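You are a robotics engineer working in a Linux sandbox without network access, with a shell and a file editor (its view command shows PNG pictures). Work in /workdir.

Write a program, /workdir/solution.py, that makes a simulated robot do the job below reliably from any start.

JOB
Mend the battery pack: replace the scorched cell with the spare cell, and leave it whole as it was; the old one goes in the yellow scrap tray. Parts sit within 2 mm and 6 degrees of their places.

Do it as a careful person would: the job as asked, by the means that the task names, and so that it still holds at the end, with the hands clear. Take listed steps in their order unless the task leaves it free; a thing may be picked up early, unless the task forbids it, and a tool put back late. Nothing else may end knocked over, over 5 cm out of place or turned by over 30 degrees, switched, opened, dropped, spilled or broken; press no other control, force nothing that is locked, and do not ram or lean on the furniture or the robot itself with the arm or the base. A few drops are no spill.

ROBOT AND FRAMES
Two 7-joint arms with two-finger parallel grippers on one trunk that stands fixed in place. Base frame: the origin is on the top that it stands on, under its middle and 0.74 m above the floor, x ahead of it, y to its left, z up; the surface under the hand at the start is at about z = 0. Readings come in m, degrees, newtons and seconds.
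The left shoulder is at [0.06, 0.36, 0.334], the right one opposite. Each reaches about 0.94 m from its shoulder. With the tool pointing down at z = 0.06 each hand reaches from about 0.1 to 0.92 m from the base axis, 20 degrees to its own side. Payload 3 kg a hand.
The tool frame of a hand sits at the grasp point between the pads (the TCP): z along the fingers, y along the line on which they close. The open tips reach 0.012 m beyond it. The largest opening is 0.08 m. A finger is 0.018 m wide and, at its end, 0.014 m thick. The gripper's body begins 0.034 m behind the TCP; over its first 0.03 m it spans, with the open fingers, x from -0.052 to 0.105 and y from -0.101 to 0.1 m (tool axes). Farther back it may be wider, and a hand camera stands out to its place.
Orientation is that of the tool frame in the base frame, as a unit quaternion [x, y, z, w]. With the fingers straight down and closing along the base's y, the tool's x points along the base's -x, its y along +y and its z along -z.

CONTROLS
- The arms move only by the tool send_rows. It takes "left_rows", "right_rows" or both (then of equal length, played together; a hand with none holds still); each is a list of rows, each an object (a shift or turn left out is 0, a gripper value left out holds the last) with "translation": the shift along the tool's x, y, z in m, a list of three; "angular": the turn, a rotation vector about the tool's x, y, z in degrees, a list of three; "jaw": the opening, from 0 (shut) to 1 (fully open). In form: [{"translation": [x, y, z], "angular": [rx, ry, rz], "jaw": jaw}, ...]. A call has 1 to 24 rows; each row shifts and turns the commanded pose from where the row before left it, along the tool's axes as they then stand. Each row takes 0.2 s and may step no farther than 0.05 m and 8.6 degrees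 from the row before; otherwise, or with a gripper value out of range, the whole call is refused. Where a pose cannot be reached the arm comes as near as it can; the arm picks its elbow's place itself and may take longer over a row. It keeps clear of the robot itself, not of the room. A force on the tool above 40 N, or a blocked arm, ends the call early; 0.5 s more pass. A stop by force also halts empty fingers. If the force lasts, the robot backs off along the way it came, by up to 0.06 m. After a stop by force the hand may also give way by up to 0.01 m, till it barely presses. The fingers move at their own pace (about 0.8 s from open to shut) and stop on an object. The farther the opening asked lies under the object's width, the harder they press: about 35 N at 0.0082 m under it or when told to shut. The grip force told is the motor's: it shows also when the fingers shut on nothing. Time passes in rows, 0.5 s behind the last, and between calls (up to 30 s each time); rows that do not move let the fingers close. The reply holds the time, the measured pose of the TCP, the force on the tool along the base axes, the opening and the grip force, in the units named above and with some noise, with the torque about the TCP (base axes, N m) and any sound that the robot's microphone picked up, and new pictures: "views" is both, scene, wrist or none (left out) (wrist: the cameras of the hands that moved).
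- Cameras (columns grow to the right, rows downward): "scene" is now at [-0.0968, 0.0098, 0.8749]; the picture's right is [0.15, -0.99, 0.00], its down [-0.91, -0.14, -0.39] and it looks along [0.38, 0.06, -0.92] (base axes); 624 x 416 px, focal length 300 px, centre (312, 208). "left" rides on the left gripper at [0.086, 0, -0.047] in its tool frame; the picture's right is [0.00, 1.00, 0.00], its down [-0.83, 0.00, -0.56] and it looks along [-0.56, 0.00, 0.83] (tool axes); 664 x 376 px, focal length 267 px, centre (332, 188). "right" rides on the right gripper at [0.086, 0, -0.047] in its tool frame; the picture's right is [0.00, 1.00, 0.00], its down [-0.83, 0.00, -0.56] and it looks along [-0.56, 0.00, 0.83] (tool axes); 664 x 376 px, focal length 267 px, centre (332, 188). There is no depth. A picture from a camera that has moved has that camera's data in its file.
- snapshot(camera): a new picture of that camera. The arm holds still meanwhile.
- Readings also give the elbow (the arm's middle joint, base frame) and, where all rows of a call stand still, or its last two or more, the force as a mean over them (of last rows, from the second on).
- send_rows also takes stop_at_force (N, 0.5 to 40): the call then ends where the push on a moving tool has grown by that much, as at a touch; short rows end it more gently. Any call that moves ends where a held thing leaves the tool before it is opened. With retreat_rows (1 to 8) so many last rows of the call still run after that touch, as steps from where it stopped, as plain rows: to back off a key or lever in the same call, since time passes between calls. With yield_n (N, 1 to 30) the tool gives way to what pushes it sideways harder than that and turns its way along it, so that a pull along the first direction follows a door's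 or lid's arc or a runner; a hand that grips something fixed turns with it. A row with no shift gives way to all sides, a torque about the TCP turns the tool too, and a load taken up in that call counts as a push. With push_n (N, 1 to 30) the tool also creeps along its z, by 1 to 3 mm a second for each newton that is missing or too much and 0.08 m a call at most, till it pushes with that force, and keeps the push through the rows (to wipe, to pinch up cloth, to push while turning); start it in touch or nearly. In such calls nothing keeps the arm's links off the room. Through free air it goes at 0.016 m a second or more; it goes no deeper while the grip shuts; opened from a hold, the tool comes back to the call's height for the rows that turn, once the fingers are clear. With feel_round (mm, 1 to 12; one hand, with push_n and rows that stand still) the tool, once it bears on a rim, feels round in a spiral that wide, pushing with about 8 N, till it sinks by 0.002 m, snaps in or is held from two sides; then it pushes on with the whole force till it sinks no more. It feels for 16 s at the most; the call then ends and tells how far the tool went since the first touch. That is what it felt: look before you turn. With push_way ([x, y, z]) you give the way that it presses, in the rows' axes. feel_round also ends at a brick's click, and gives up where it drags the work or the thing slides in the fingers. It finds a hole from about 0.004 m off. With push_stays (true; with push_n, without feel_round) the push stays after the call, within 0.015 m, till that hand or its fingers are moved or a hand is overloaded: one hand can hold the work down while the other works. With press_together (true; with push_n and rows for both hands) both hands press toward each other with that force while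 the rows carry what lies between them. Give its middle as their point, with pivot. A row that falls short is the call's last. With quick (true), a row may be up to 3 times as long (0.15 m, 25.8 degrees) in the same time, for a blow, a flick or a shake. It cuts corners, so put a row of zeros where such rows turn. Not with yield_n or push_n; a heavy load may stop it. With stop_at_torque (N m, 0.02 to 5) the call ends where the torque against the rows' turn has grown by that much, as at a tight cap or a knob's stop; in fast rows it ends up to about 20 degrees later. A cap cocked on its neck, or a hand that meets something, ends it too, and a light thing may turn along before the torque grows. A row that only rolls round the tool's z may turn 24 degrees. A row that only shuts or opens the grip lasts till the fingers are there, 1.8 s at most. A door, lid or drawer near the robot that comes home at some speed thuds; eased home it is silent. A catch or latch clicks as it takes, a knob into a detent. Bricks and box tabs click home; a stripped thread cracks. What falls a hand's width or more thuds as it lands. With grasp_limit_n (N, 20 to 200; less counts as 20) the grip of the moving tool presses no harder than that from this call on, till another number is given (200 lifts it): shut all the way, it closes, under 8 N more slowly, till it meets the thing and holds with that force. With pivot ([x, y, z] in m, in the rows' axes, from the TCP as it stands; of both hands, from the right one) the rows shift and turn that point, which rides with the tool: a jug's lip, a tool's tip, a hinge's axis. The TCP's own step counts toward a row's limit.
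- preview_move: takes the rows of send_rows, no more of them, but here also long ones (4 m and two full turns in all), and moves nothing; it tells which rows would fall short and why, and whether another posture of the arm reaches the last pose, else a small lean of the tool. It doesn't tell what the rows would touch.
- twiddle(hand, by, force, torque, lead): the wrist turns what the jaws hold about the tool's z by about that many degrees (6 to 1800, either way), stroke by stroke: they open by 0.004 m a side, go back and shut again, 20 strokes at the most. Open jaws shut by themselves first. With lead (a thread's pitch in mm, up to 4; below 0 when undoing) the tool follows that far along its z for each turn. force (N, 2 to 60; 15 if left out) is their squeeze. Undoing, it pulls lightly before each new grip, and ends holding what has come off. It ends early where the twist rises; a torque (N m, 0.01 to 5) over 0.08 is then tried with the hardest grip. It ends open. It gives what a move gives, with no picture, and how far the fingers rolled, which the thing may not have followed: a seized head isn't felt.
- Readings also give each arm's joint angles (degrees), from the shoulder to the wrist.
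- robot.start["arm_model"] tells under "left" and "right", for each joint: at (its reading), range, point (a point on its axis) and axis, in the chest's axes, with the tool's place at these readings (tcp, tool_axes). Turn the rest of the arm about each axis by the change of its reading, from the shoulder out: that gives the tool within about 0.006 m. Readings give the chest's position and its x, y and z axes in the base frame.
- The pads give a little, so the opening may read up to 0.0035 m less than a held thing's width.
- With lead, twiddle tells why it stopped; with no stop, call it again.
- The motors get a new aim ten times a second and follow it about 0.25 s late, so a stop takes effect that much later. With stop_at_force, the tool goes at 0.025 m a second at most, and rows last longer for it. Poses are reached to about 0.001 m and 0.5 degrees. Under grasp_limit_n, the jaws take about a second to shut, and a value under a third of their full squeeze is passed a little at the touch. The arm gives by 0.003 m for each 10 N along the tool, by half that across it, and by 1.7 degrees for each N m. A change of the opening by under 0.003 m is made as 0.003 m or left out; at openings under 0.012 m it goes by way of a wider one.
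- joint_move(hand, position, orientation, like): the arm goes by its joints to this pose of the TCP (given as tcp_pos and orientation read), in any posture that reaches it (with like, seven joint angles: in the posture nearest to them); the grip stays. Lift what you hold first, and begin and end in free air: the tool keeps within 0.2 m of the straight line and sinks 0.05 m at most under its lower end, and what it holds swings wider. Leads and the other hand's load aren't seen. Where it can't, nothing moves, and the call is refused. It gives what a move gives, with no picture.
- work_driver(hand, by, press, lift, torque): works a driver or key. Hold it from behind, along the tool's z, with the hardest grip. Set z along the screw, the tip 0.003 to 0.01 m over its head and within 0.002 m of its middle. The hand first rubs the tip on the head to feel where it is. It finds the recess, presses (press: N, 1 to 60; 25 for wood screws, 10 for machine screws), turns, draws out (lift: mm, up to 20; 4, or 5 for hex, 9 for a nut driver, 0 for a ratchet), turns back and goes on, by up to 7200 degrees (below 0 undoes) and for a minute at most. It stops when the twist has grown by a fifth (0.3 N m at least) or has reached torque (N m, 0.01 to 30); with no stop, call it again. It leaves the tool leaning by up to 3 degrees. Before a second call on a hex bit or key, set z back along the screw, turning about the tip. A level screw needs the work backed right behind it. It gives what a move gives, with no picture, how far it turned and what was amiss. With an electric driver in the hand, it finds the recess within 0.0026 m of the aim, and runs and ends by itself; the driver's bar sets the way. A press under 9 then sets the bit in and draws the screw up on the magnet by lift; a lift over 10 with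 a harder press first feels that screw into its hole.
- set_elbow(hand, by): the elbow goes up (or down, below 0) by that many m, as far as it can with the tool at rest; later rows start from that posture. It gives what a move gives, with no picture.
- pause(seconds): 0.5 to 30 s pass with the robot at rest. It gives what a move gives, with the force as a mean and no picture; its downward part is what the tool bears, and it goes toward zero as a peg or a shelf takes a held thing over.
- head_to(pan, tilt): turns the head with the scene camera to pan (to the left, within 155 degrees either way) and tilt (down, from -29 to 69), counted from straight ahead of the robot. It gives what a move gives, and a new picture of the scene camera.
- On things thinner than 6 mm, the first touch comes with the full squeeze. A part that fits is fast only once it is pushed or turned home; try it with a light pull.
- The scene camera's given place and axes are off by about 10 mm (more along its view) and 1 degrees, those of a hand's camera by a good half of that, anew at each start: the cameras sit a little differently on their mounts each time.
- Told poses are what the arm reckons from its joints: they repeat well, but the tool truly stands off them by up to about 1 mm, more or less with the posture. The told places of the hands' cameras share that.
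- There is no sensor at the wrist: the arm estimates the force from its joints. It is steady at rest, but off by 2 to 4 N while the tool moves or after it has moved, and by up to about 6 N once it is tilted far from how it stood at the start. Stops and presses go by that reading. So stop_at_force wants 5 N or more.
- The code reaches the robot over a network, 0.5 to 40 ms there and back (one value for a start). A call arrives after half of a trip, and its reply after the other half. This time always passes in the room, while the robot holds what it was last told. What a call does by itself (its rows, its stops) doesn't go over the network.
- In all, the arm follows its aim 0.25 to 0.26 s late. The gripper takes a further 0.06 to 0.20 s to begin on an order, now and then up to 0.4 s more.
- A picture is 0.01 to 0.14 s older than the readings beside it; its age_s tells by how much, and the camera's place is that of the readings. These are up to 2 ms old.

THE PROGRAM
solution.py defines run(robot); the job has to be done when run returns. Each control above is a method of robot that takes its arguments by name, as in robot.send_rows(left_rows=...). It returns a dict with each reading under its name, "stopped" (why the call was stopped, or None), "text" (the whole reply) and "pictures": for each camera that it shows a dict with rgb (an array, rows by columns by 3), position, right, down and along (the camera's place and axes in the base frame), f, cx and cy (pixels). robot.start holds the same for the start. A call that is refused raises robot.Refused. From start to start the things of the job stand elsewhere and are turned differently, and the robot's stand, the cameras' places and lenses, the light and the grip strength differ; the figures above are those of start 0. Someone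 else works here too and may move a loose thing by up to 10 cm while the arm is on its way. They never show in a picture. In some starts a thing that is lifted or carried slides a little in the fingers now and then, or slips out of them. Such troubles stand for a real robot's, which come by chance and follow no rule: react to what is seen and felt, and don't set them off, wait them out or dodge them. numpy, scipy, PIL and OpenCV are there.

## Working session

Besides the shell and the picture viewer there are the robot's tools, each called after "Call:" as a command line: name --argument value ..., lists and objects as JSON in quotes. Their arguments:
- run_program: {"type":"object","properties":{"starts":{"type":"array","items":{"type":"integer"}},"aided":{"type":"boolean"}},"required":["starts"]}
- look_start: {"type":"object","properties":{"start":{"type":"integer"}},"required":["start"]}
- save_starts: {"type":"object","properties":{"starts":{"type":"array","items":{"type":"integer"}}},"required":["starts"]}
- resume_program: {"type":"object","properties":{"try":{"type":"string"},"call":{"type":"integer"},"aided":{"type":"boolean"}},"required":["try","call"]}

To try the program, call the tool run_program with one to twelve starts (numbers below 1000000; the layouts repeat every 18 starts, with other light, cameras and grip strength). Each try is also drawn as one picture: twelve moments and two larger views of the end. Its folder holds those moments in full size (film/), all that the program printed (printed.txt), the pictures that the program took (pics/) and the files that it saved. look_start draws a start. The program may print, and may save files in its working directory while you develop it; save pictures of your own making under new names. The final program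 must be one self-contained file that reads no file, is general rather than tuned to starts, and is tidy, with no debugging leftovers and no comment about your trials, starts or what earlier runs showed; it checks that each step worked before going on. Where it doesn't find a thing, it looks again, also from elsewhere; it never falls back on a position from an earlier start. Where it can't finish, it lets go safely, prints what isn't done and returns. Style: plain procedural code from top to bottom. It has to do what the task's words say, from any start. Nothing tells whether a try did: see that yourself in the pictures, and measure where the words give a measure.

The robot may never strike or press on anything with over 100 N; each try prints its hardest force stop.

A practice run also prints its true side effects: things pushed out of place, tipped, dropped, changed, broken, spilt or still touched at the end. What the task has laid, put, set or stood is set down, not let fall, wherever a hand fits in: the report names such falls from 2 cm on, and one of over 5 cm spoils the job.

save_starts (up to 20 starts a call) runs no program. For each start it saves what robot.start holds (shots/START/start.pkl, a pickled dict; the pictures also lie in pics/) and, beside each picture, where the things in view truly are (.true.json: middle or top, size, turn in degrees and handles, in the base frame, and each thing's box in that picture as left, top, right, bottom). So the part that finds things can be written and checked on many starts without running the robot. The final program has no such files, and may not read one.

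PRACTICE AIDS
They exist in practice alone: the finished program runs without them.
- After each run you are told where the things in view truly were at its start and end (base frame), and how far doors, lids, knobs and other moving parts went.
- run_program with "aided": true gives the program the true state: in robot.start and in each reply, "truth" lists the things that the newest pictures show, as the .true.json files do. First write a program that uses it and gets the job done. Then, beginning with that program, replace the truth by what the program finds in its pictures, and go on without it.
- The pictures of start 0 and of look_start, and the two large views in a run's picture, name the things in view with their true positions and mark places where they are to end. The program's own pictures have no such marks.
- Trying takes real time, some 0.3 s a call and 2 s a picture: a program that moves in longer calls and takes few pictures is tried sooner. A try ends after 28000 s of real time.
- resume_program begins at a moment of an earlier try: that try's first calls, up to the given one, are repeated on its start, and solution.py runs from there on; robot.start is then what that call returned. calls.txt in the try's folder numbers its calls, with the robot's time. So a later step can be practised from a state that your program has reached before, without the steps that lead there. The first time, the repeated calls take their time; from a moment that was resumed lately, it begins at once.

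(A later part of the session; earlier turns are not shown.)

```bash
cd /workdir && cat src/f_job.py
```

```text
# ---------------------------------------------------------------- handling

PARTS = ("cover", "board", "spare", "scorched")
OVER_THE_WALLS = 0.0208
OVER_THE_PACK = 0.048
PRESS_LIMIT = 34.0


def holds(hand):
    return -0.0035 < float(reading(hand, "width")) - state["width"] < 0.0015


def check_hold(hand, name):
    if not holds(hand):
        raise Trouble("the %s is not in the %s hand" % (name, hand))


def hover(hand, name, grip, z=HOVER, alone=True):
    """Takes a hand above a thing, and returns a picture in which that is still where it was."""
    grasp = where(name) @ grip
    travel(hand, at_height(grasp, z), z - grasp[2, 3], alone=alone)
    shot = picture(hand, "above " + name)
    measure(name, shot, 0.015)
    return shot


def take_hold(hand, name, grip, z=HOVER, alone=True):
    state["width"] = width_of(name, grip)
    set_opening(hand, state["width"] + 2 * np.clip(finger_room(name, where(name), grip) - 0.016, 0.003, 0.008))
    hover(hand, name, grip, z, alone)
    above = max(OVER_THE_PACK, (where(name) @ grip)[2, 3] + 0.012)
    settle(hand, at_height(where(name) @ grip, above))
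    if (look_again(name, picture(hand, "close " + name)) or 0) > 0.006:
        raise Trouble("the %s has moved" % name)
    grasp = where(name) @ grip
    if where(name)[2, 3] > 0.002:
        grasp = at_height(grasp, max(grasp[2, 3], OVER_THE_WALLS))
    settle(hand, at_height(grasp, above))
    if not lower(hand, above - grasp[2, 3], 8.0, 0.003) and tool(hand)[2, 3] > grasp[2, 3] + 0.002:
        raise Trouble("the %s hand met something over the %s" % (hand, name))
    set_opening(hand, 0.0)
    log("grip", hand, name, reading(hand, "width"), reading(hand, "grasp_force"), reading(hand, "force"), P(tool(hand)))  # DEBUG
    check_hold(hand, name)


def note_held(hand, name):
    state["in hand"] = inverse(tool(hand)) @ where(name)
    state["at"][name] = where(name)
    state["inside"].pop(name, None)
    state["astray"].discard(name)
    state["held"][hand] = name


def lift(hand, name):
    if not rise(hand, CARRY + inverse(state["in hand"])[2, 3], 0.005):
        raise Trouble("the %s could not be lifted (%s)" % (name, state["reply"]["stopped"]))
    check_hold(hand, name)


def pick(hand, name, grip):
    state["trying"] = kind_of(name, hand, grip)
    take_hold(hand, name, grip)
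    note_held(hand, name)
    lift(hand, name)


def carry(hand, name, goal):
    """Carries the held thing to above the tool pose."""
    grip = inverse(state["in hand"])
    travel(hand, lifted(goal, grip), CARRY + grip[2, 3] - goal[2, 3], load_of(name, grip))
    check_hold(hand, name)


def carry_and_look(hand, name, goal, exact=False):
    """Carries the held thing, and looks how it sits in the fingers then. Returns the picture."""
    carry(hand, name, goal)
    shot = picture(hand, "carry " + name)
    if not measure_held(hand, name, without(shot, ())) and exact:
        raise Trouble("it cannot be seen how the %s sits in the fingers" % name)
    return shot


def let_go(hand, name):
    T = tool(hand) @ state["in hand"]
    del state["held"][hand]
    set_opening(hand, state["width"] + 0.014)
    rise(hand, HOVER)
    return T


def set_down(hand, name, goal):
    carry_and_look(hand, name, goal @ inverse(state["in hand"]))
    grasp = goal @ inverse(state["in hand"])
    grasp = at_height(grasp, max(grasp[2, 3], goal[2, 3] + 0.013))
    settle(hand, shift(z=CARRY - goal[2, 3]) @ grasp)
    lower(hand, CARRY - goal[2, 3], step=0.003)
    check_hold(hand, name)
    log("set down", name, P(tool(hand)), "goal", P(grasp), reading(hand, "force"), bool(state["reply"]["stopped"]))  # DEBUG
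    if tool(hand)[2, 3] > grasp[2, 3] + 0.004:
        lift(hand, name)
        state["clutter"] = np.vstack([state["clutter"], spread(goal, HALF[name])])
        raise Trouble("the %s met something on the way down" % name)
    state["at"][name] = levelled(name, let_go(hand, name), goal[2, 3])


def put_aside(hand):
    name, grip = state["held"][hand], inverse(state["in hand"])
    near = tool(hand) @ state["in hand"]
    goal = with_margins(lambda: next((T for T in table_spots(name, near) if can_handle(hand, name, T, grip)), None),
                        "there is no free place for the %s" % name)
    set_down(hand, name, goal)


def lead_cover_in(hand, place):
    """Dips one end of the cover between the pack's end blocks, pushes it against its block and lays the other end in."""
    end = np.sign(inverse(state["in hand"])[0, 0]) * -1
    poses = [state["at"]["pack"] @ frame((end * along, 0, z), rot_y(end * pitch)) @ inverse(state["in hand"])
             for along, z, pitch in ((-0.003, CARRY, 3), (-0.003, 0.031, 3), (0.002, 0.031, 3), (0.003, 0.024, 0))]
    settle(hand, poses[0])
    if not all(follow(hand, pose, [1] * 5, stop_at_force=8.0) for pose in poses[1:]):
        return False
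    lower(hand, 0.024 - place[2, 3])
    log("led in", V(inverse(state["at"]["pack"]) @ tool(hand) @ state["in hand"]), bool(state["reply"]["stopped"]))  # DEBUG
    return (tool(hand) @ state["in hand"])[2, 3] < place[2, 3] + 0.004 and press_home(hand)


def lay_in(hand, place):
    """Lowers the held part straight onto its place. Tells whether it got there."""
    grasp = state["at"]["pack"] @ place @ inverse(state["in hand"])
    grasp = at_height(grasp, max(grasp[2, 3], OVER_THE_WALLS))
    depth = HEIGHT["pack"] - place[2, 3]
    settle(hand, shift(z=depth) @ grasp)
    lower(hand, depth)
    log("laid in", V(inverse(grasp) @ tool(hand)), reading(hand, "force"), bool(state["reply"]["stopped"]))  # DEBUG
    return tool(hand)[2, 3] < grasp[2, 3] + 0.0018


def put_in(hand, name):
    """Brings the held part into its place in the pack, and keeps hold of it."""
    side = 1 if apply(inverse(state["at"]["pack"]), tool(hand)[:3, 3])[1] > 0 else -1
    for _ in range(3):
        for _ in range(3):
            view = with_margins(lambda: side_view(hand, name, state["at"]["pack"], inverse(state["in hand"]), side),
                                "the %s hand has no view of the pack" % hand)
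            if measure("pack", carry_and_look(hand, name, view, True)) < 0.005:
                break
        carry(hand, name, state["at"]["pack"] @ seat_of(name) @ inverse(state["in hand"]))
        state["sounds"].clear()
        seated = (lead_cover_in if name == "cover" else lay_in)(hand, seat_of(name))
        check_hold(hand, name)
        if seated:
            return
        log("RETRY put in", name)  # DEBUG
        lift(hand, name)
    raise Trouble("the %s does not go into its place" % name)


def press_home(hand):
    """Presses the cover down, a little harder each time. Tells whether it has snapped in."""
    for _ in range(16):
        force = reading(hand, "force")[2]
        if heard("snap") or force > PRESS_LIMIT or not follow(hand, shift(z=-0.002 if force < 12 else -0.001) @ state["aim"][hand], [1, 1]):
            break
        log("press", P(tool(hand)), reading(hand, "force"))  # DEBUG
    follow(hand, tool(hand), [1, 1, 1])
    return heard("snap")


def move_aside(name, suits=lambda T: True):
    """Takes a thing to a free place on the table that suits."""
    start, exact = where(name), where(name)[2, 3] > 0.002
    hand, grip, goal = with_margins(lambda: plan_move(name, start, filter(suits, table_spots(name, start)), exact=exact),
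                                    "no hand can take the %s to a free place" % name, MARGINS[1:])
    log("move aside", name, hand, P(grip), "to", P(goal), state["margin"])  # DEBUG
    pick(hand, name, grip)
    set_down(hand, name, goal)


def plan_to(name, goals, into_pack=False):
    """Plans a thing's move to one of the goals; where no hand can do that at once, it is first laid elsewhere."""
    def plan(start):
        return plan_move(name, start, goals, into_pack, into_pack or start[2, 3] > 0.002)
    for _ in range(2):
        found = with_margins(lambda: plan(where(name)))
        if found is not None:
            log("plan", name, found[0], P(found[1]), P(found[2]), state["margin"])  # DEBUG
            return found
        move_aside(name, plan)
    raise Trouble("no hand can take the %s to its place" % name)


def fit(name):
    """Puts a loose part into its place in the pack."""
    make_room()
    hand, grip, _ = plan_to(name, [state["at"]["pack"] @ seat_of(name)], True)
    pick(hand, name, grip)
    put_in(hand, name)
    released = let_go(hand, name)
    del state["at"][name]
    state["inside"][name] = seat_of(name)
    if not sits_right(name, picture(hand, "check " + name)):
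        del state["inside"][name]
        state["at"][name] = released
        raise Trouble("the %s does not sit right" % name)


def make_room():
    """Carries the pack to where the hands can work on it, if they cannot where it lies."""
    untouched = "cover" in state["inside"] and "home" not in state
    state["margin"], start = MARGINS[2 if untouched else 3], state["at"]["pack"]
    if not workable(start):
        state.setdefault("home", start)
        hand, grip, goal = with_margins(lambda: plan_move("pack", start, work_spots(start)),
                                        "there is no place to work on the pack", MARGINS[1:])
        log("make room", hand, P(grip), P(goal), state["margin"])  # DEBUG
        pick(hand, "pack", grip)
        set_down(hand, "pack", goal)


# ---------------------------------------------------------------- the job

def find_all():
    missing = survey()
    if missing:
        raise Trouble("not found: " + ", ".join(missing))


def look_round():
    for hand in HANDS:
        rise(hand, 0.34, 0.03)
    for hand in HANDS:
        park(hand)
    find_all()
    for hand in HANDS[::-1]:
        calibrate(hand)
    find_all()


def take_cover_off():
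    if "cover" not in state["inside"]:
        return
    make_room()
    holder, hold, pull = with_margins(lambda: plan_pull(state["at"]["pack"]), "the hands cannot both reach the pack",
                                      MARGINS[1:])
    puller = OTHER[holder]
    log("pull", holder, P(hold), P(pull), state["margin"])  # DEBUG
    take_hold(holder, "pack", hold)
    take_hold(puller, "pack", pull, 0.065, False)
    if abs(apply(inverse(where("pack")), tool(holder)[:3, 3])[0]) < 0.1165:
        raise Trouble("the %s hand holds the cover too" % holder)
    state["sounds"].clear()
    on_the_pack, resting = tool(puller), state["aim"][holder]
    follow(holder, shift(z=-0.006) @ resting, [1, 1, 1])
    log("holding down", P(tool(holder)), reading(holder, "force"))  # DEBUG
    for _ in range(10):
        if heard("pop") or -reading(puller, "force")[2] > PRESS_LIMIT:
            break
        follow(puller, shift(z=0.002) @ state["aim"][puller], [1, 1])
        log("pulling", P(tool(puller)), reading(puller, "force"), reading(holder, "force"))  # DEBUG
    if not heard("pop"):
        straight(puller, on_the_pack, 0.003)
    straight(holder, resting, 0.003)
    if not heard("pop"):
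        raise Trouble("the cover does not come off")
    note_held(puller, "cover")
    state["in hand"] = inverse(on_the_pack) @ where("cover")
    set_opening(holder, state["width"] + 0.014)
    rise(holder, HOVER)
    park(holder)
    lift(puller, "cover")
    put_aside(puller)


def take_board_off():
    if "board" in state["inside"]:
        make_room()
        move_aside("board")


def scrap_old_cell():
    if state["scrapped"]:
        return
    make_room()
    if state["bay"] is None:
        hand, grip = with_margins(lambda: next(iter(holds_for("scorched", where("pack") @ shift(z=CELL_SEAT), True)), None),
                                  "no hand can look into the pack")
        state["trying"] = kind_of("scorched", hand, grip)
        state["bay"] = scorched_bay(hover(hand, "pack", grip))
        state["inside"]["scorched"] = seat_of("scorched")
    hand, grip, goal = plan_to("scorched", tray_spots())
    pick(hand, "scorched", grip)
    for _ in range(4):
        moved = measure("tray", carry_and_look(hand, "scorched", goal @ grip))
        goal = with_margins(lambda: next((T for T in tray_spots() if can_handle(hand, "scorched", T, grip)), None),
                            "the %s hand does not reach the tray" % hand)
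        if moved < 0.015:
            break
    set_down(hand, "scorched", goal)
    if not lies_in_tray(picture(hand, "in tray")):
        raise Trouble("the scorched cell is not seen in the tray")
    state["scrapped"] = True
    del state["at"]["scorched"]


def put_spare_in():
    fit("spare")


def put_board_on():
    fit("board")


def put_cover_on():
    fit("cover")


def put_pack_back():
    home = state.get("home", where("pack"))
    distance, angle = difference(home, where("pack"))
    if distance > 0.025 or angle > 12:
        near = [shift(x, y) @ home for x in (0, 0.012, -0.012, 0.025, -0.025) for y in (0, 0.012, -0.012, 0.025, -0.025)]
        near.sort(key=lambda T: difference(T, home)[0])
        goals = [T for T in near if room(T, HALF["pack"], obstacles("pack")) > 0.006]
        if not goals:
            raise Trouble("the pack's old place is taken")
        hand, grip, goal = plan_to("pack", goals)
        pick(hand, "pack", grip)
        set_down(hand, "pack", goal)
        measure("pack", picture(hand, "back"))


def empty_hands():
    for hand in HANDS:
        if hand in state["held"] and not holds(hand):
            state["at"][state["held"].pop(hand)] = tool(hand) @ state["in hand"]
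        if hand not in state["held"]:
            set_opening(hand, max(0.03, float(reading(hand, "width")) + 0.01))
            rise(hand, HOVER)
    for hand in list(state["held"]):
        lift(hand, state["held"][hand])
        put_aside(hand)


def recover():
    """Empties the hands, looks where everything lies, and clears away parts that lie on or against the pack."""
    state["failed"].append(state.pop("trying", None))
    empty_hands()
    missing = survey()
    parts = [name for name in PARTS if name in state["at"]]
    if "tray" in missing or any(name not in state["at"] for name in missing) or missing == ["pack"]:
        raise Trouble("not found: " + ", ".join(missing))
    for name in parts:
        if name in missing:
            find_astray(name)
        if name == "scorched" and room(state["at"]["tray"], HALF["tray"], [where(name)[:3, 3]]) == 0:
            state["scrapped"] = True
            del state["at"][name]
        elif name == "scorched" and where(name)[2, 3] == CELL_SEAT:
            state["inside"][name] = seat_of(name)
            state["astray"].remove(name)
            del state["at"][name]
        elif name in missing or room(where("pack"), HALF["pack"], spread(where(name), HALF[name])) < 0.025:
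            move_aside(name)


STEPS = (look_round, take_cover_off, take_board_off, scrap_old_cell, put_spare_in, put_board_on, put_cover_on,
         put_pack_back)


def run(robot):
    state.clear()
    state.update(robot=robot, reply=robot.start, sounds=[], margin=MARGINS[0], chance=np.random.default_rng(0), at={},
                 inside={"cover": shift(z=COVER_SEAT), "board": shift(z=BOARD_SEAT)}, held={}, astray=set(), failed=[], bay=None,
                 scrapped=False, mount={hand: np.eye(4) for hand in HANDS}, calibrated=set())
    state["aim"] = {hand: tool(hand) for hand in HANDS}
    try:
        for step in STEPS:
            for attempt in range(7):
                try:
                    log("STEP", step.__name__)
                    if attempt:
                        recover()
                    step()
                    break
                except Trouble as trouble:
                    log("TROUBLE", trouble)
            else:
                log("FAILED")
                return
        for hand in HANDS:
            park(hand)
        log("DONE")
    except Exception:
        import traceback
        log("CRASH", traceback.format_exc())
    finally:
        print(" | ".join(state.get("summary", []))[-400:])
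        import pickle
        pickle.dump(state.get("shots"), open("shots.pkl", "wb"))
```

```bash
cd /workdir && cat src/a_head.py src/b_arm.py src/c_move.py
```

```text
"""Mend the battery pack: cover off, board off, swap the scorched cell, board and cover back on."""
import time  # DEBUG
import cv2
import numpy as np
from scipy import ndimage
from scipy.optimize import least_squares
from scipy.sparse.csgraph import dijkstra
from scipy.spatial import ConvexHull
from scipy.spatial.transform import Rotation

HANDS = ("left", "right")
OTHER = {"left": "right", "right": "left"}
UP = np.array([0.0, 0.0, 1.0])
state = {}


class Trouble(Exception):
    """A step that did not work."""


# ---------------------------------------------------------------- geometry

def rot_z(degrees):
    c, s = np.cos(np.radians(degrees)), np.sin(np.radians(degrees))
    o = np.zeros_like(c)
    return np.stack([c, -s, o, s, c, o, o, o, o + 1], -1).reshape(np.shape(c) + (3, 3))


def rot_y(degrees):
    c, s = np.cos(np.radians(degrees)), np.sin(np.radians(degrees))
    o = np.zeros_like(c)
    return np.stack([c, o, s, o, o + 1, o, -s, o, c], -1).reshape(np.shape(c) + (3, 3))


def frame(position, axes):
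    T = np.eye(4)
    T[:3, :3], T[:3, 3] = axes, position
    return T


def flat(x, y, z, yaw):
    """The frame of a thing that lies level."""
    return frame([x, y, z], rot_z(yaw))


def shift(x=0.0, y=0.0, z=0.0):
    return frame([x, y, z], np.eye(3))


def twist(vector):
    """A frame from a shift and a rotation vector."""
    return frame(vector[:3], Rotation.from_rotvec(vector[3:6]).as_matrix())


def inverse(T):
    return frame(-T[:3, :3].T @ T[:3, 3], T[:3, :3].T)


def apply(T, points):
    return np.asarray(points) @ T[:3, :3].T + T[:3, 3]


def yaw_of(T):
    return np.degrees(np.arctan2(T[1, 1], T[0, 1])) - 90.0


def wrap(degrees):
    return (degrees + 180.0) % 360.0 - 180.0


def difference(A, B):
    """Distance (m) and angle (degrees) between two frames."""
    turn = Rotation.from_matrix(A[:3, :3].T @ B[:3, :3]).magnitude()
    return np.linalg.norm(A[:3, 3] - B[:3, 3]), np.degrees(turn)


def downward(x, y, z, heading, lean=0.0):
    """A tool frame with the fingers down; the hand camera looks towards heading."""
    return frame([x, y, z], rot_z(heading) @ rot_y(180.0 - lean))


def at_height(T, z):
    return shift(z=z - T[2, 3]) @ T


# ---------------------------------------------------------------- the arms' shape and reach
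# The right arm is modelled; the left one is its mirror image.

MIRROR = {"right": np.array([1.0, 1.0, 1.0]), "left": np.array([1.0, -1.0, 1.0])}
SHOULDER = np.array([0.06, -0.36, 0.334])
UPPER_ARM = np.array([0.0825, 0.0, 0.316])
FOREARM = np.array([-0.0825, 0.0, 0.384])
WRIST = np.array([-0.088, 0.0, 0.207])
LIMITS = np.array([[-164, 164], [-99, 99], [-164, 164], [6, 174], [-164, 164], [-33, 179], [-203, 113]])
SWIVELS = np.concatenate([np.arange(-4, 4.1, 0.5), np.arange(6, 51, 2.0), -np.arange(6, 51, 2.0)])
LINK_BALLS = [np.array(balls) for balls in (
    [(0, -0.065, 0, 0.062), (0, 0.065, 0, 0.062), (0, 0.03, -0.08, 0.065), (0, -0.03, -0.08, 0.06)],
    [(0, 0, 0.08, 0.07), (0, 0, 0.15, 0.062), (0.015, 0, 0.22, 0.066)],
    [(0, 0.055, 0, 0.06), (0, -0.055, 0, 0.06), (-0.05, 0, 0.06, 0.066), (-0.0825, 0, 0.13, 0.06),
     (-0.0825, 0, 0.19, 0.06)],
    [(0, 0.05, -0.15, 0.05), (0, 0.085, -0.1, 0.04), (0, 0.088, -0.05, 0.042), (0, 0.08, 0, 0.05)],
    [(0, 0.005, 0, 0.056), (-0.045, 0, 0, 0.056), (-0.088, 0, -0.04, 0.047), (-0.088, 0, 0.01, 0.049),
     (-0.088, 0, 0.06, 0.049)],
    [(0, -0.075, -0.066, 0.035), (0, -0.04, -0.066, 0.035), (0, 0.04, -0.066, 0.035), (0, 0.075, -0.066, 0.035),
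     (0, 0, -0.115, 0.049), (-0.022, 0, -0.062, 0.033), (0.045, 0, -0.075, 0.02), (0.09, 0, -0.056, 0.022),
     (0, -0.035, -0.01, 0.022), (0, 0.035, -0.01, 0.022)])]
RADII = np.concatenate([balls[:, 3] for balls in LINK_BALLS])
LINK = np.concatenate([[i] * len(balls) for i, balls in enumerate(LINK_BALLS)])
FIXED_BALLS = np.array(
    [(0.06, side * 0.36, z, r) for side in (1, -1) for z, r in ((0.03, 0.11), (0.1, 0.104), (0.18, 0.1))]
    + [(-0.02, side * y, 0.04, 0.075) for side in (1, -1) for y in (0.33, 0.39)]
    + [(0, 0, 0.02, 0.056), (0, 0, 0.07, 0.04), (0.05, 0.012, 0.098, 0.024), (0.05, -0.012, 0.098, 0.024),
       (0.015, 0, 0.1, 0.034)]
    + [(-0.18 * (z - 0.11), 0, z, 0.024) for z in np.arange(0.14, 0.85, 0.035)])
WALLS = np.array([0.72, 0.61])
NEIGHBOUR = np.array([0.4, -0.47, 0.28])
LEAFLET_HALF_WIDTH, LEAFLET_HEIGHT, LEAFLET_SLOPE = 0.21, 0.265, np.radians(62.0)
PARKED = np.array([20.0, -25.0, -24.0, 124.0, -10.0, 79.0, -2.0])


def link_frames(q):
    q = np.asarray(q, float)
    r1 = rot_z(q[..., 0])
    r3 = r1 @ rot_y(q[..., 1]) @ rot_z(q[..., 2])
    r4 = r3 @ rot_y(q[..., 3])
    r5 = r4 @ rot_z(q[..., 4])
    r6 = r5 @ rot_y(q[..., 5])
    elbow = SHOULDER + r3 @ UPPER_ARM
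    wrist = elbow + r4 @ FOREARM
    shoulder = np.broadcast_to(SHOULDER, elbow.shape)
    return [(shoulder, r1), (shoulder, r3), (elbow, r4), (wrist, r5), (wrist, r6),
            (wrist + r6 @ WRIST, r6 @ rot_z(q[..., 6]))]


def tool_at(hand, q):
    position, axes = link_frames(q)[-1]
    m = MIRROR[hand]
    return frame(position * m, axes * m * m[:, None])


def arm_balls(hand, q):
    balls = [p[..., None, :] + b[:, :3] @ np.swapaxes(axes, -1, -2) for (p, axes), b in zip(link_frames(q), LINK_BALLS)]
    return np.concatenate(balls, -2) * MIRROR[hand]


def postures(hand, T, rises=(0.0,)):
    """Sets of joint angles, the most natural first, that reach the tool frame raised by each of the rises."""
    m = MIRROR[hand]
    position, axes = T[:3, 3] * m, T[:3, :3] * m * m[:, None]
    out = position - WRIST[2] * axes[:, 2] - SHOULDER
    middle = wrap(np.degrees(np.arctan2(out[1], out[0])) - yaw_of(axes) + 45.0) - 45.0
    q7 = middle + SWIVELS[:, None] + np.zeros(len(rises))
    r6 = axes @ rot_z(-q7)
    reach = position + np.outer(rises, UP) - r6 @ WRIST - SHOULDER
    a, b = np.linalg.norm(UPPER_ARM), np.linalg.norm(FOREARM)
    bend = ((reach ** 2).sum(-1) - a * a - b * b) / (2 * a * b)
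    q4 = np.degrees(np.arccos(np.clip(bend, -1, 1)) + np.arctan2(UPPER_ARM[0], UPPER_ARM[2])
                    - np.arctan2(FOREARM[0], FOREARM[2]))
    x4, _, z4 = np.moveaxis(rot_y(-q4) @ UPPER_ARM + FOREARM, -1, 0)
    x6, y6, z6 = np.einsum("nkji,nkj->ink", r6, reach)
    q5 = np.degrees(np.arcsin(np.clip(-y6 / x4, -1, 1)))
    q6 = wrap(np.degrees(np.arctan2(x4 * np.cos(np.radians(q5)), z4) - np.arctan2(x6, z6)))
    r3 = r6 @ rot_y(-q6) @ rot_z(-q5) @ rot_y(-q4)
    sign = np.where(r3[..., 2, 0] <= 0, 1.0, -1.0)
    q2 = sign * np.degrees(np.arccos(np.clip(r3[..., 2, 2], -1, 1)))
    q1 = np.degrees(np.arctan2(sign * r3[..., 1, 2], sign * r3[..., 0, 2]))
    q3 = np.degrees(np.arctan2(sign * r3[..., 2, 1], -sign * r3[..., 2, 0]))
    q = np.stack([q1, q2, q3, q4, q5, q6, q7], -1)
    spare = np.minimum(q - LIMITS[:, 0], LIMITS[:, 1] - q)
    good = ((abs(bend) < 0.97) & (abs(q5) < 45) & (abs(q3) < np.maximum(45, 70 - 2 * abs(q2)))
            & (spare.min(-1) > 4) & (q4 + 0.15 * abs(q5) < 170)).all(-1)
    awkward = ((q3 / 30) ** 2 + (q5 / 30) ** 2 + (np.clip(7 - spare, 0, None) ** 2).sum(-1) / 4).sum(-1)
    return q[good][np.argsort(awkward[good])]


def ball_gap(A, a_radii, B, b_radii):
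    distance = np.linalg.norm(A[..., :, None, :] - B[..., None, :, :], axis=-1)
    return (distance - a_radii[:, None] - b_radii).min((-1, -2))


def room_gap(balls, radii):
    """Gap to the leaflet's stand, the walls and the robot's fixed parts."""
    beside = np.linalg.norm(np.clip((balls - NEIGHBOUR) * [-1, 1, 1], 0, None), axis=-1)
    gap = np.minimum((WALLS - balls[..., :2]).min(-1), beside)
    if state.get("leaflet") is not None:
        x, y, z = np.moveaxis(apply(inverse(state["leaflet"]), balls), -1, 0)
        face = z * np.cos(LEAFLET_SLOPE) - y * np.sin(LEAFLET_SLOPE)
        outside = np.maximum(face, np.maximum(abs(x) - LEAFLET_HALF_WIDTH, z - LEAFLET_HEIGHT))
        gap = np.minimum(gap, outside - (0.003 if len(state["calibrated"]) == 2 else 0.018))
    return np.minimum((gap - radii).min(-1), ball_gap(balls, radii, FIXED_BALLS[:, :3], FIXED_BALLS[:, 3]))


def clearance(hand, q, other_q=PARKED, load=()):
    """The least gap round the arm at these joint angles; load is from where to where along x a held thing reaches."""
    balls = arm_balls(hand, q)
    outer, radii = balls[..., LINK >= 2, :], RADII[LINK >= 2]
    far, far_radii = balls[..., LINK >= 4, :], RADII[LINK >= 4]
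    if load:
        position, axes = link_frames(q)[-1]
        line = np.outer(np.linspace(*load, 7), [1, 0, 0]) + [0, 0, 0.008]
        held = (position[..., None, :] + line @ np.swapaxes(axes, -1, -2)) * MIRROR[hand]
        outer, radii = np.concatenate([outer, held], -2), np.append(radii, [0.022] * 7)
    gap = np.minimum(room_gap(outer, radii), ball_gap(outer, radii, arm_balls(OTHER[hand], other_q), RADII))
    return np.minimum(gap, ball_gap(far, far_radii, balls[..., LINK <= 1, :], RADII[LINK <= 1]) + 0.01)


def posture(hand, T, rises=(0.0,), other_q=PARKED, load=(), margin=None):
    """The most natural of the postures that keep clear of everything, or None."""
    q = postures(hand, T, rises)
    for some in (q[:1], q[1::3]):
        if len(some):
            clear = clearance(hand, some, other_q, load).min(-1) > (margin or state["margin"])
            if clear.any():
                return some[clear][0]
    return None


# ---------------------------------------------------------------- moving

def call(name, **arguments):
    reply = getattr(state["robot"], name)(**arguments)
    if "left_tcp_pos" in reply:
        state["reply"] = reply
    state["sounds"] += [line for line in reply["text"].split("\n") if "heard" in line]
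    for l in reply["text"].split("\n"):  # DEBUG
        if not l.startswith(("left_", "right_", "chest", "head", "time_s", "stops so far")) and "joints allow" not in l and name != "snapshot":  # DEBUG
            log("   >>", name, l)  # DEBUG
    return reply


def reading(hand, name):
    return np.array(state["reply"][hand + "_" + name], float)


def tool(hand):
    return frame(reading(hand, "tcp_pos"), Rotation.from_quat(reading(hand, "orientation")).as_matrix())


def joints(hand):
    return reading(hand, "joint angles")


def heard(sound):
    return any(sound in line for line in state["sounds"])


def follow(hand, goal, shares, opening=None, **options):
    """Moves the tool along a line in rows of these shares. Tells whether it ran through without a stop."""
    start = state["aim"][hand]
    way = goal[:3, 3] - start[:3, 3]
    turn = Rotation.from_matrix(start[:3, :3].T @ goal[:3, :3]).as_rotvec()
    rows, done = [], 0.0
    for share in np.array(shares) / np.sum(shares):
        axes = start[:3, :3] @ Rotation.from_rotvec(turn * done).as_matrix()
        rows.append({"translation": (axes.T @ way * share).tolist(), "angular": np.degrees(turn * share).tolist()})
        if opening is not None:
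            rows[-1]["jaw"] = opening / 0.08
        done += share
    reply = call("send_rows", **{hand + "_rows": rows}, **options)
    short = bool(reply["stopped"]) or "out of reach" in reply["text"]
    state["aim"][hand] = tool(hand) if short else goal
    return not short


def straight(hand, goal, step=0.015, opening=None, **options):
    distance, angle = difference(state["aim"][hand], goal)
    return follow(hand, goal, [1] * int(np.clip(np.ceil(max(distance / step, angle / 4)), 1, 24)), opening, **options)


def settle(hand, goal):
    """Moves the tool along a line, and makes sure that it is there."""
    straight(hand, goal, 0.01)
    distance, angle = difference(tool(hand), goal)
    if state["reply"]["stopped"] or distance > 0.003 or angle > 2:
        raise Trouble("the %s hand does not reach its place" % hand)


def lower(hand, depth, force=7.0, step=0.002):
    """Lowers the tool, ever more slowly, till it is there or touches. Tells whether it got there."""
    count = int(np.clip(np.ceil((depth - 0.002) / step), 1, 21))
    shares = [max(depth - 0.002, 0.0005) / count] * count + [0.001, 0.0005, 0.0005]
    return follow(hand, shift(z=-depth) @ state["aim"][hand], shares, stop_at_force=force)


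def rise(hand, z, step=0.01):
    height = z - tool(hand)[2, 3]
    return height < 0.002 or straight(hand, shift(z=height) @ state["aim"][hand], step)


def set_opening(hand, opening, **options):
    call("send_rows", **{hand + "_rows": [{"jaw": min(opening / 0.08, 1.0)}]}, **options)
    return float(reading(hand, "width"))


def legs(hand, start, end, load, depth=0):
    """Splits a move by the joints until the tool keeps its height on each leg."""
    A, B, M = tool_at(hand, start), tool_at(hand, end), tool_at(hand, (start + end) / 2)
    low, high = sorted((A[2, 3], B[2, 3]))
    if depth > 2 or (M[2, 3] > min(low, 0.1) - 0.004 and (not load or M[2, 3] < high + 0.008)):
        return [end]
    middle = postures(hand, at_height(M, (low + high) / 2))[:, 0]
    if not len(middle):
        return [end]
    middle = middle[np.argmin(np.linalg.norm(middle - (start + end) / 2, axis=1))]
    return legs(hand, start, middle, load, depth + 1) + legs(hand, middle, end, load, depth + 1)


def clear_legs(hand, start, end, other_q, load, wish):
    """The legs of a direct move, or None where it comes too near something or sags."""
    path = [start] + legs(hand, start, end, load)
    fine = np.vstack([np.linspace(p, q, 4 + int(abs(q - p).max() / 3)) for p, q in zip(path, path[1:])])
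    z = link_frames(fine)[-1][0][:, 2]
    gap = clearance(hand, fine, other_q, load)
    gone = np.cumsum(np.append(0, abs(np.diff(fine, axis=0)).max(1)))
    need = np.minimum(wish, np.minimum(gap[0] + wish * gone / 60, gap[-1] + wish * (gone[-1] - gone) / 60) - 0.003)
    return path[1:] if z.min() > min(z[0], z[-1], 0.1) - 0.007 and (gap > need).all() else None


def waypoints(hand, start, end, other_q, load):
    """Postures in open space round the way from start to end."""
    chance, found = state["chance"], []
    A, B = tool_at(hand, start), tool_at(hand, end)
    for _ in range(300):
        place, turn = np.clip(chance.uniform(-0.5, 1.5, 2), 0, 1)
        x, y = A[:2, 3] + place * (B[:2, 3] - A[:2, 3]) + chance.normal(0, 0.08, 2)
        low = max(min(A[2, 3], B[2, 3]), 0.055)
        z = max(low, chance.choice([low, low, low, 0.15, 0.25, 0.36]))
        heading = yaw_of(tool_at(hand, start + turn * (end - start)))
        q = posture(hand, downward(x, y, z, heading), other_q=other_q, load=load, margin=0.03)
        if q is not None:
            found.append(q[0])
    return found


def route(hand, start, end, other_q, load):
    """Joint angles to pass through on a clear way from start to end, or None."""
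    path = clear_legs(hand, start, end, other_q, load, 0.02)
    if path is not None:
        return path
    nodes = np.array([start, end] + waypoints(hand, start, end, other_q, load))
    places = link_frames(nodes)[-1][0]
    for wish in (0.02, 0.006):
        cost = 0.1 + np.linalg.norm(places[:, None] - places, axis=-1) + abs(nodes[:, None] - nodes).max(-1) / 400
        cost += 5 * bool(load) * (places[:, 2] - places[:, 2].min())
        checked = {}
        while len(checked) < 400:
            length, before = dijkstra(cost, indices=0, return_predecessors=True)
            if np.isinf(length[1]):
                break
            chain = [1]
            while chain[0]:
                chain.insert(0, before[chain[0]])
            for edge in zip(chain, chain[1:]):
                if edge not in checked:
                    checked[edge] = clear_legs(hand, nodes[edge[0]], nodes[edge[1]], other_q, load, wish)
                if checked[edge] is None:
                    cost[edge] = np.inf
                    break
            else:
                return [q for edge in zip(chain, chain[1:]) for q in checked[edge]]
    return None


def swing(hand, q, goal):
    """One leg of a move by the joints. Where that is refused, the tool goes by rows."""
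    before = joints(hand)  # DEBUG
    try:
        call("joint_move", hand=hand, position=goal[:3, 3].tolist(),
             orientation=Rotation.from_matrix(goal[:3, :3]).as_quat().tolist(), like=q.tolist())
        state["aim"][hand] = tool(hand) if state["reply"]["stopped"] else goal
    except state["robot"].Refused as refusal:
        log("REFUSED", hand, P(tool(hand)), P(goal), before.round(), q.round(), str(refusal)[:200])  # DEBUG
        for between in np.linspace(joints(hand), q, 2 + int(abs(q - joints(hand)).max() / 25))[1:-1]:
            if not straight(hand, tool_at(hand, between)):
                break
        else:
            straight(hand, goal)
    if state["reply"]["stopped"] or difference(tool(hand), goal)[0] > 0.01:
        log("jm", hand, "from", before.round(), "like", q.round(), "got", joints(hand).round(), P(tool(hand)), "other", joints(OTHER[hand]).round(), reading(hand, "force"), "gap %.3f" % clearance(hand, joints(hand), joints(OTHER[hand])))  # DEBUG
        raise Trouble("the %s arm did not get through (%s)" % (hand, state["reply"]["stopped"]))


def go_to_joints(hand, end, goal, load=()):
    for _ in range(3):
        t0 = time.process_time()  # DEBUG
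        path = route(hand, joints(hand), end, joints(OTHER[hand]), load)
        if path is None or len(path) > 3 or time.process_time() - t0 > 1:  # DEBUG
            log("route", hand, P(tool(hand)), P(goal), path and len(path), "%.1f cpu" % (time.process_time() - t0))  # DEBUG
        if path is not None:
            for q in path[:-1]:
                swing(hand, q, tool_at(hand, q))
            return swing(hand, end, goal)
    raise Trouble("there is no clear way for the %s hand" % hand)


def park(hand):
    if abs(joints(hand) - PARKED).max() > 15:
        rise(hand, 0.07)
        go_to_joints(hand, PARKED, tool_at(hand, PARKED))


def travel(hand, goal, drop=0.0, load=(), alone=True):
    """Takes the tool through free air to the goal, in a posture that can then go down by drop."""
    if alone:
        park(OTHER[hand])
    for margin in MARGINS + (0.001,):
        end = posture(hand, goal, (0.0, -drop), joints(OTHER[hand]), load, margin)
        if end is not None:
            break
    else:
        raise Trouble("the %s hand cannot reach its next place" % hand)
    distance, angle = difference(tool(hand), goal)
    if distance > 0.1 or angle > 5 or abs(joints(hand) - end[0]).max() > 25:
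        go_to_joints(hand, end[0], goal, load)
    elif not straight(hand, goal):
        if state["reply"]["stopped"]:
            raise Trouble("the %s arm did not get through (%s)" % (hand, state["reply"]["stopped"]))
        go_to_joints(hand, end[0], goal, load)
```

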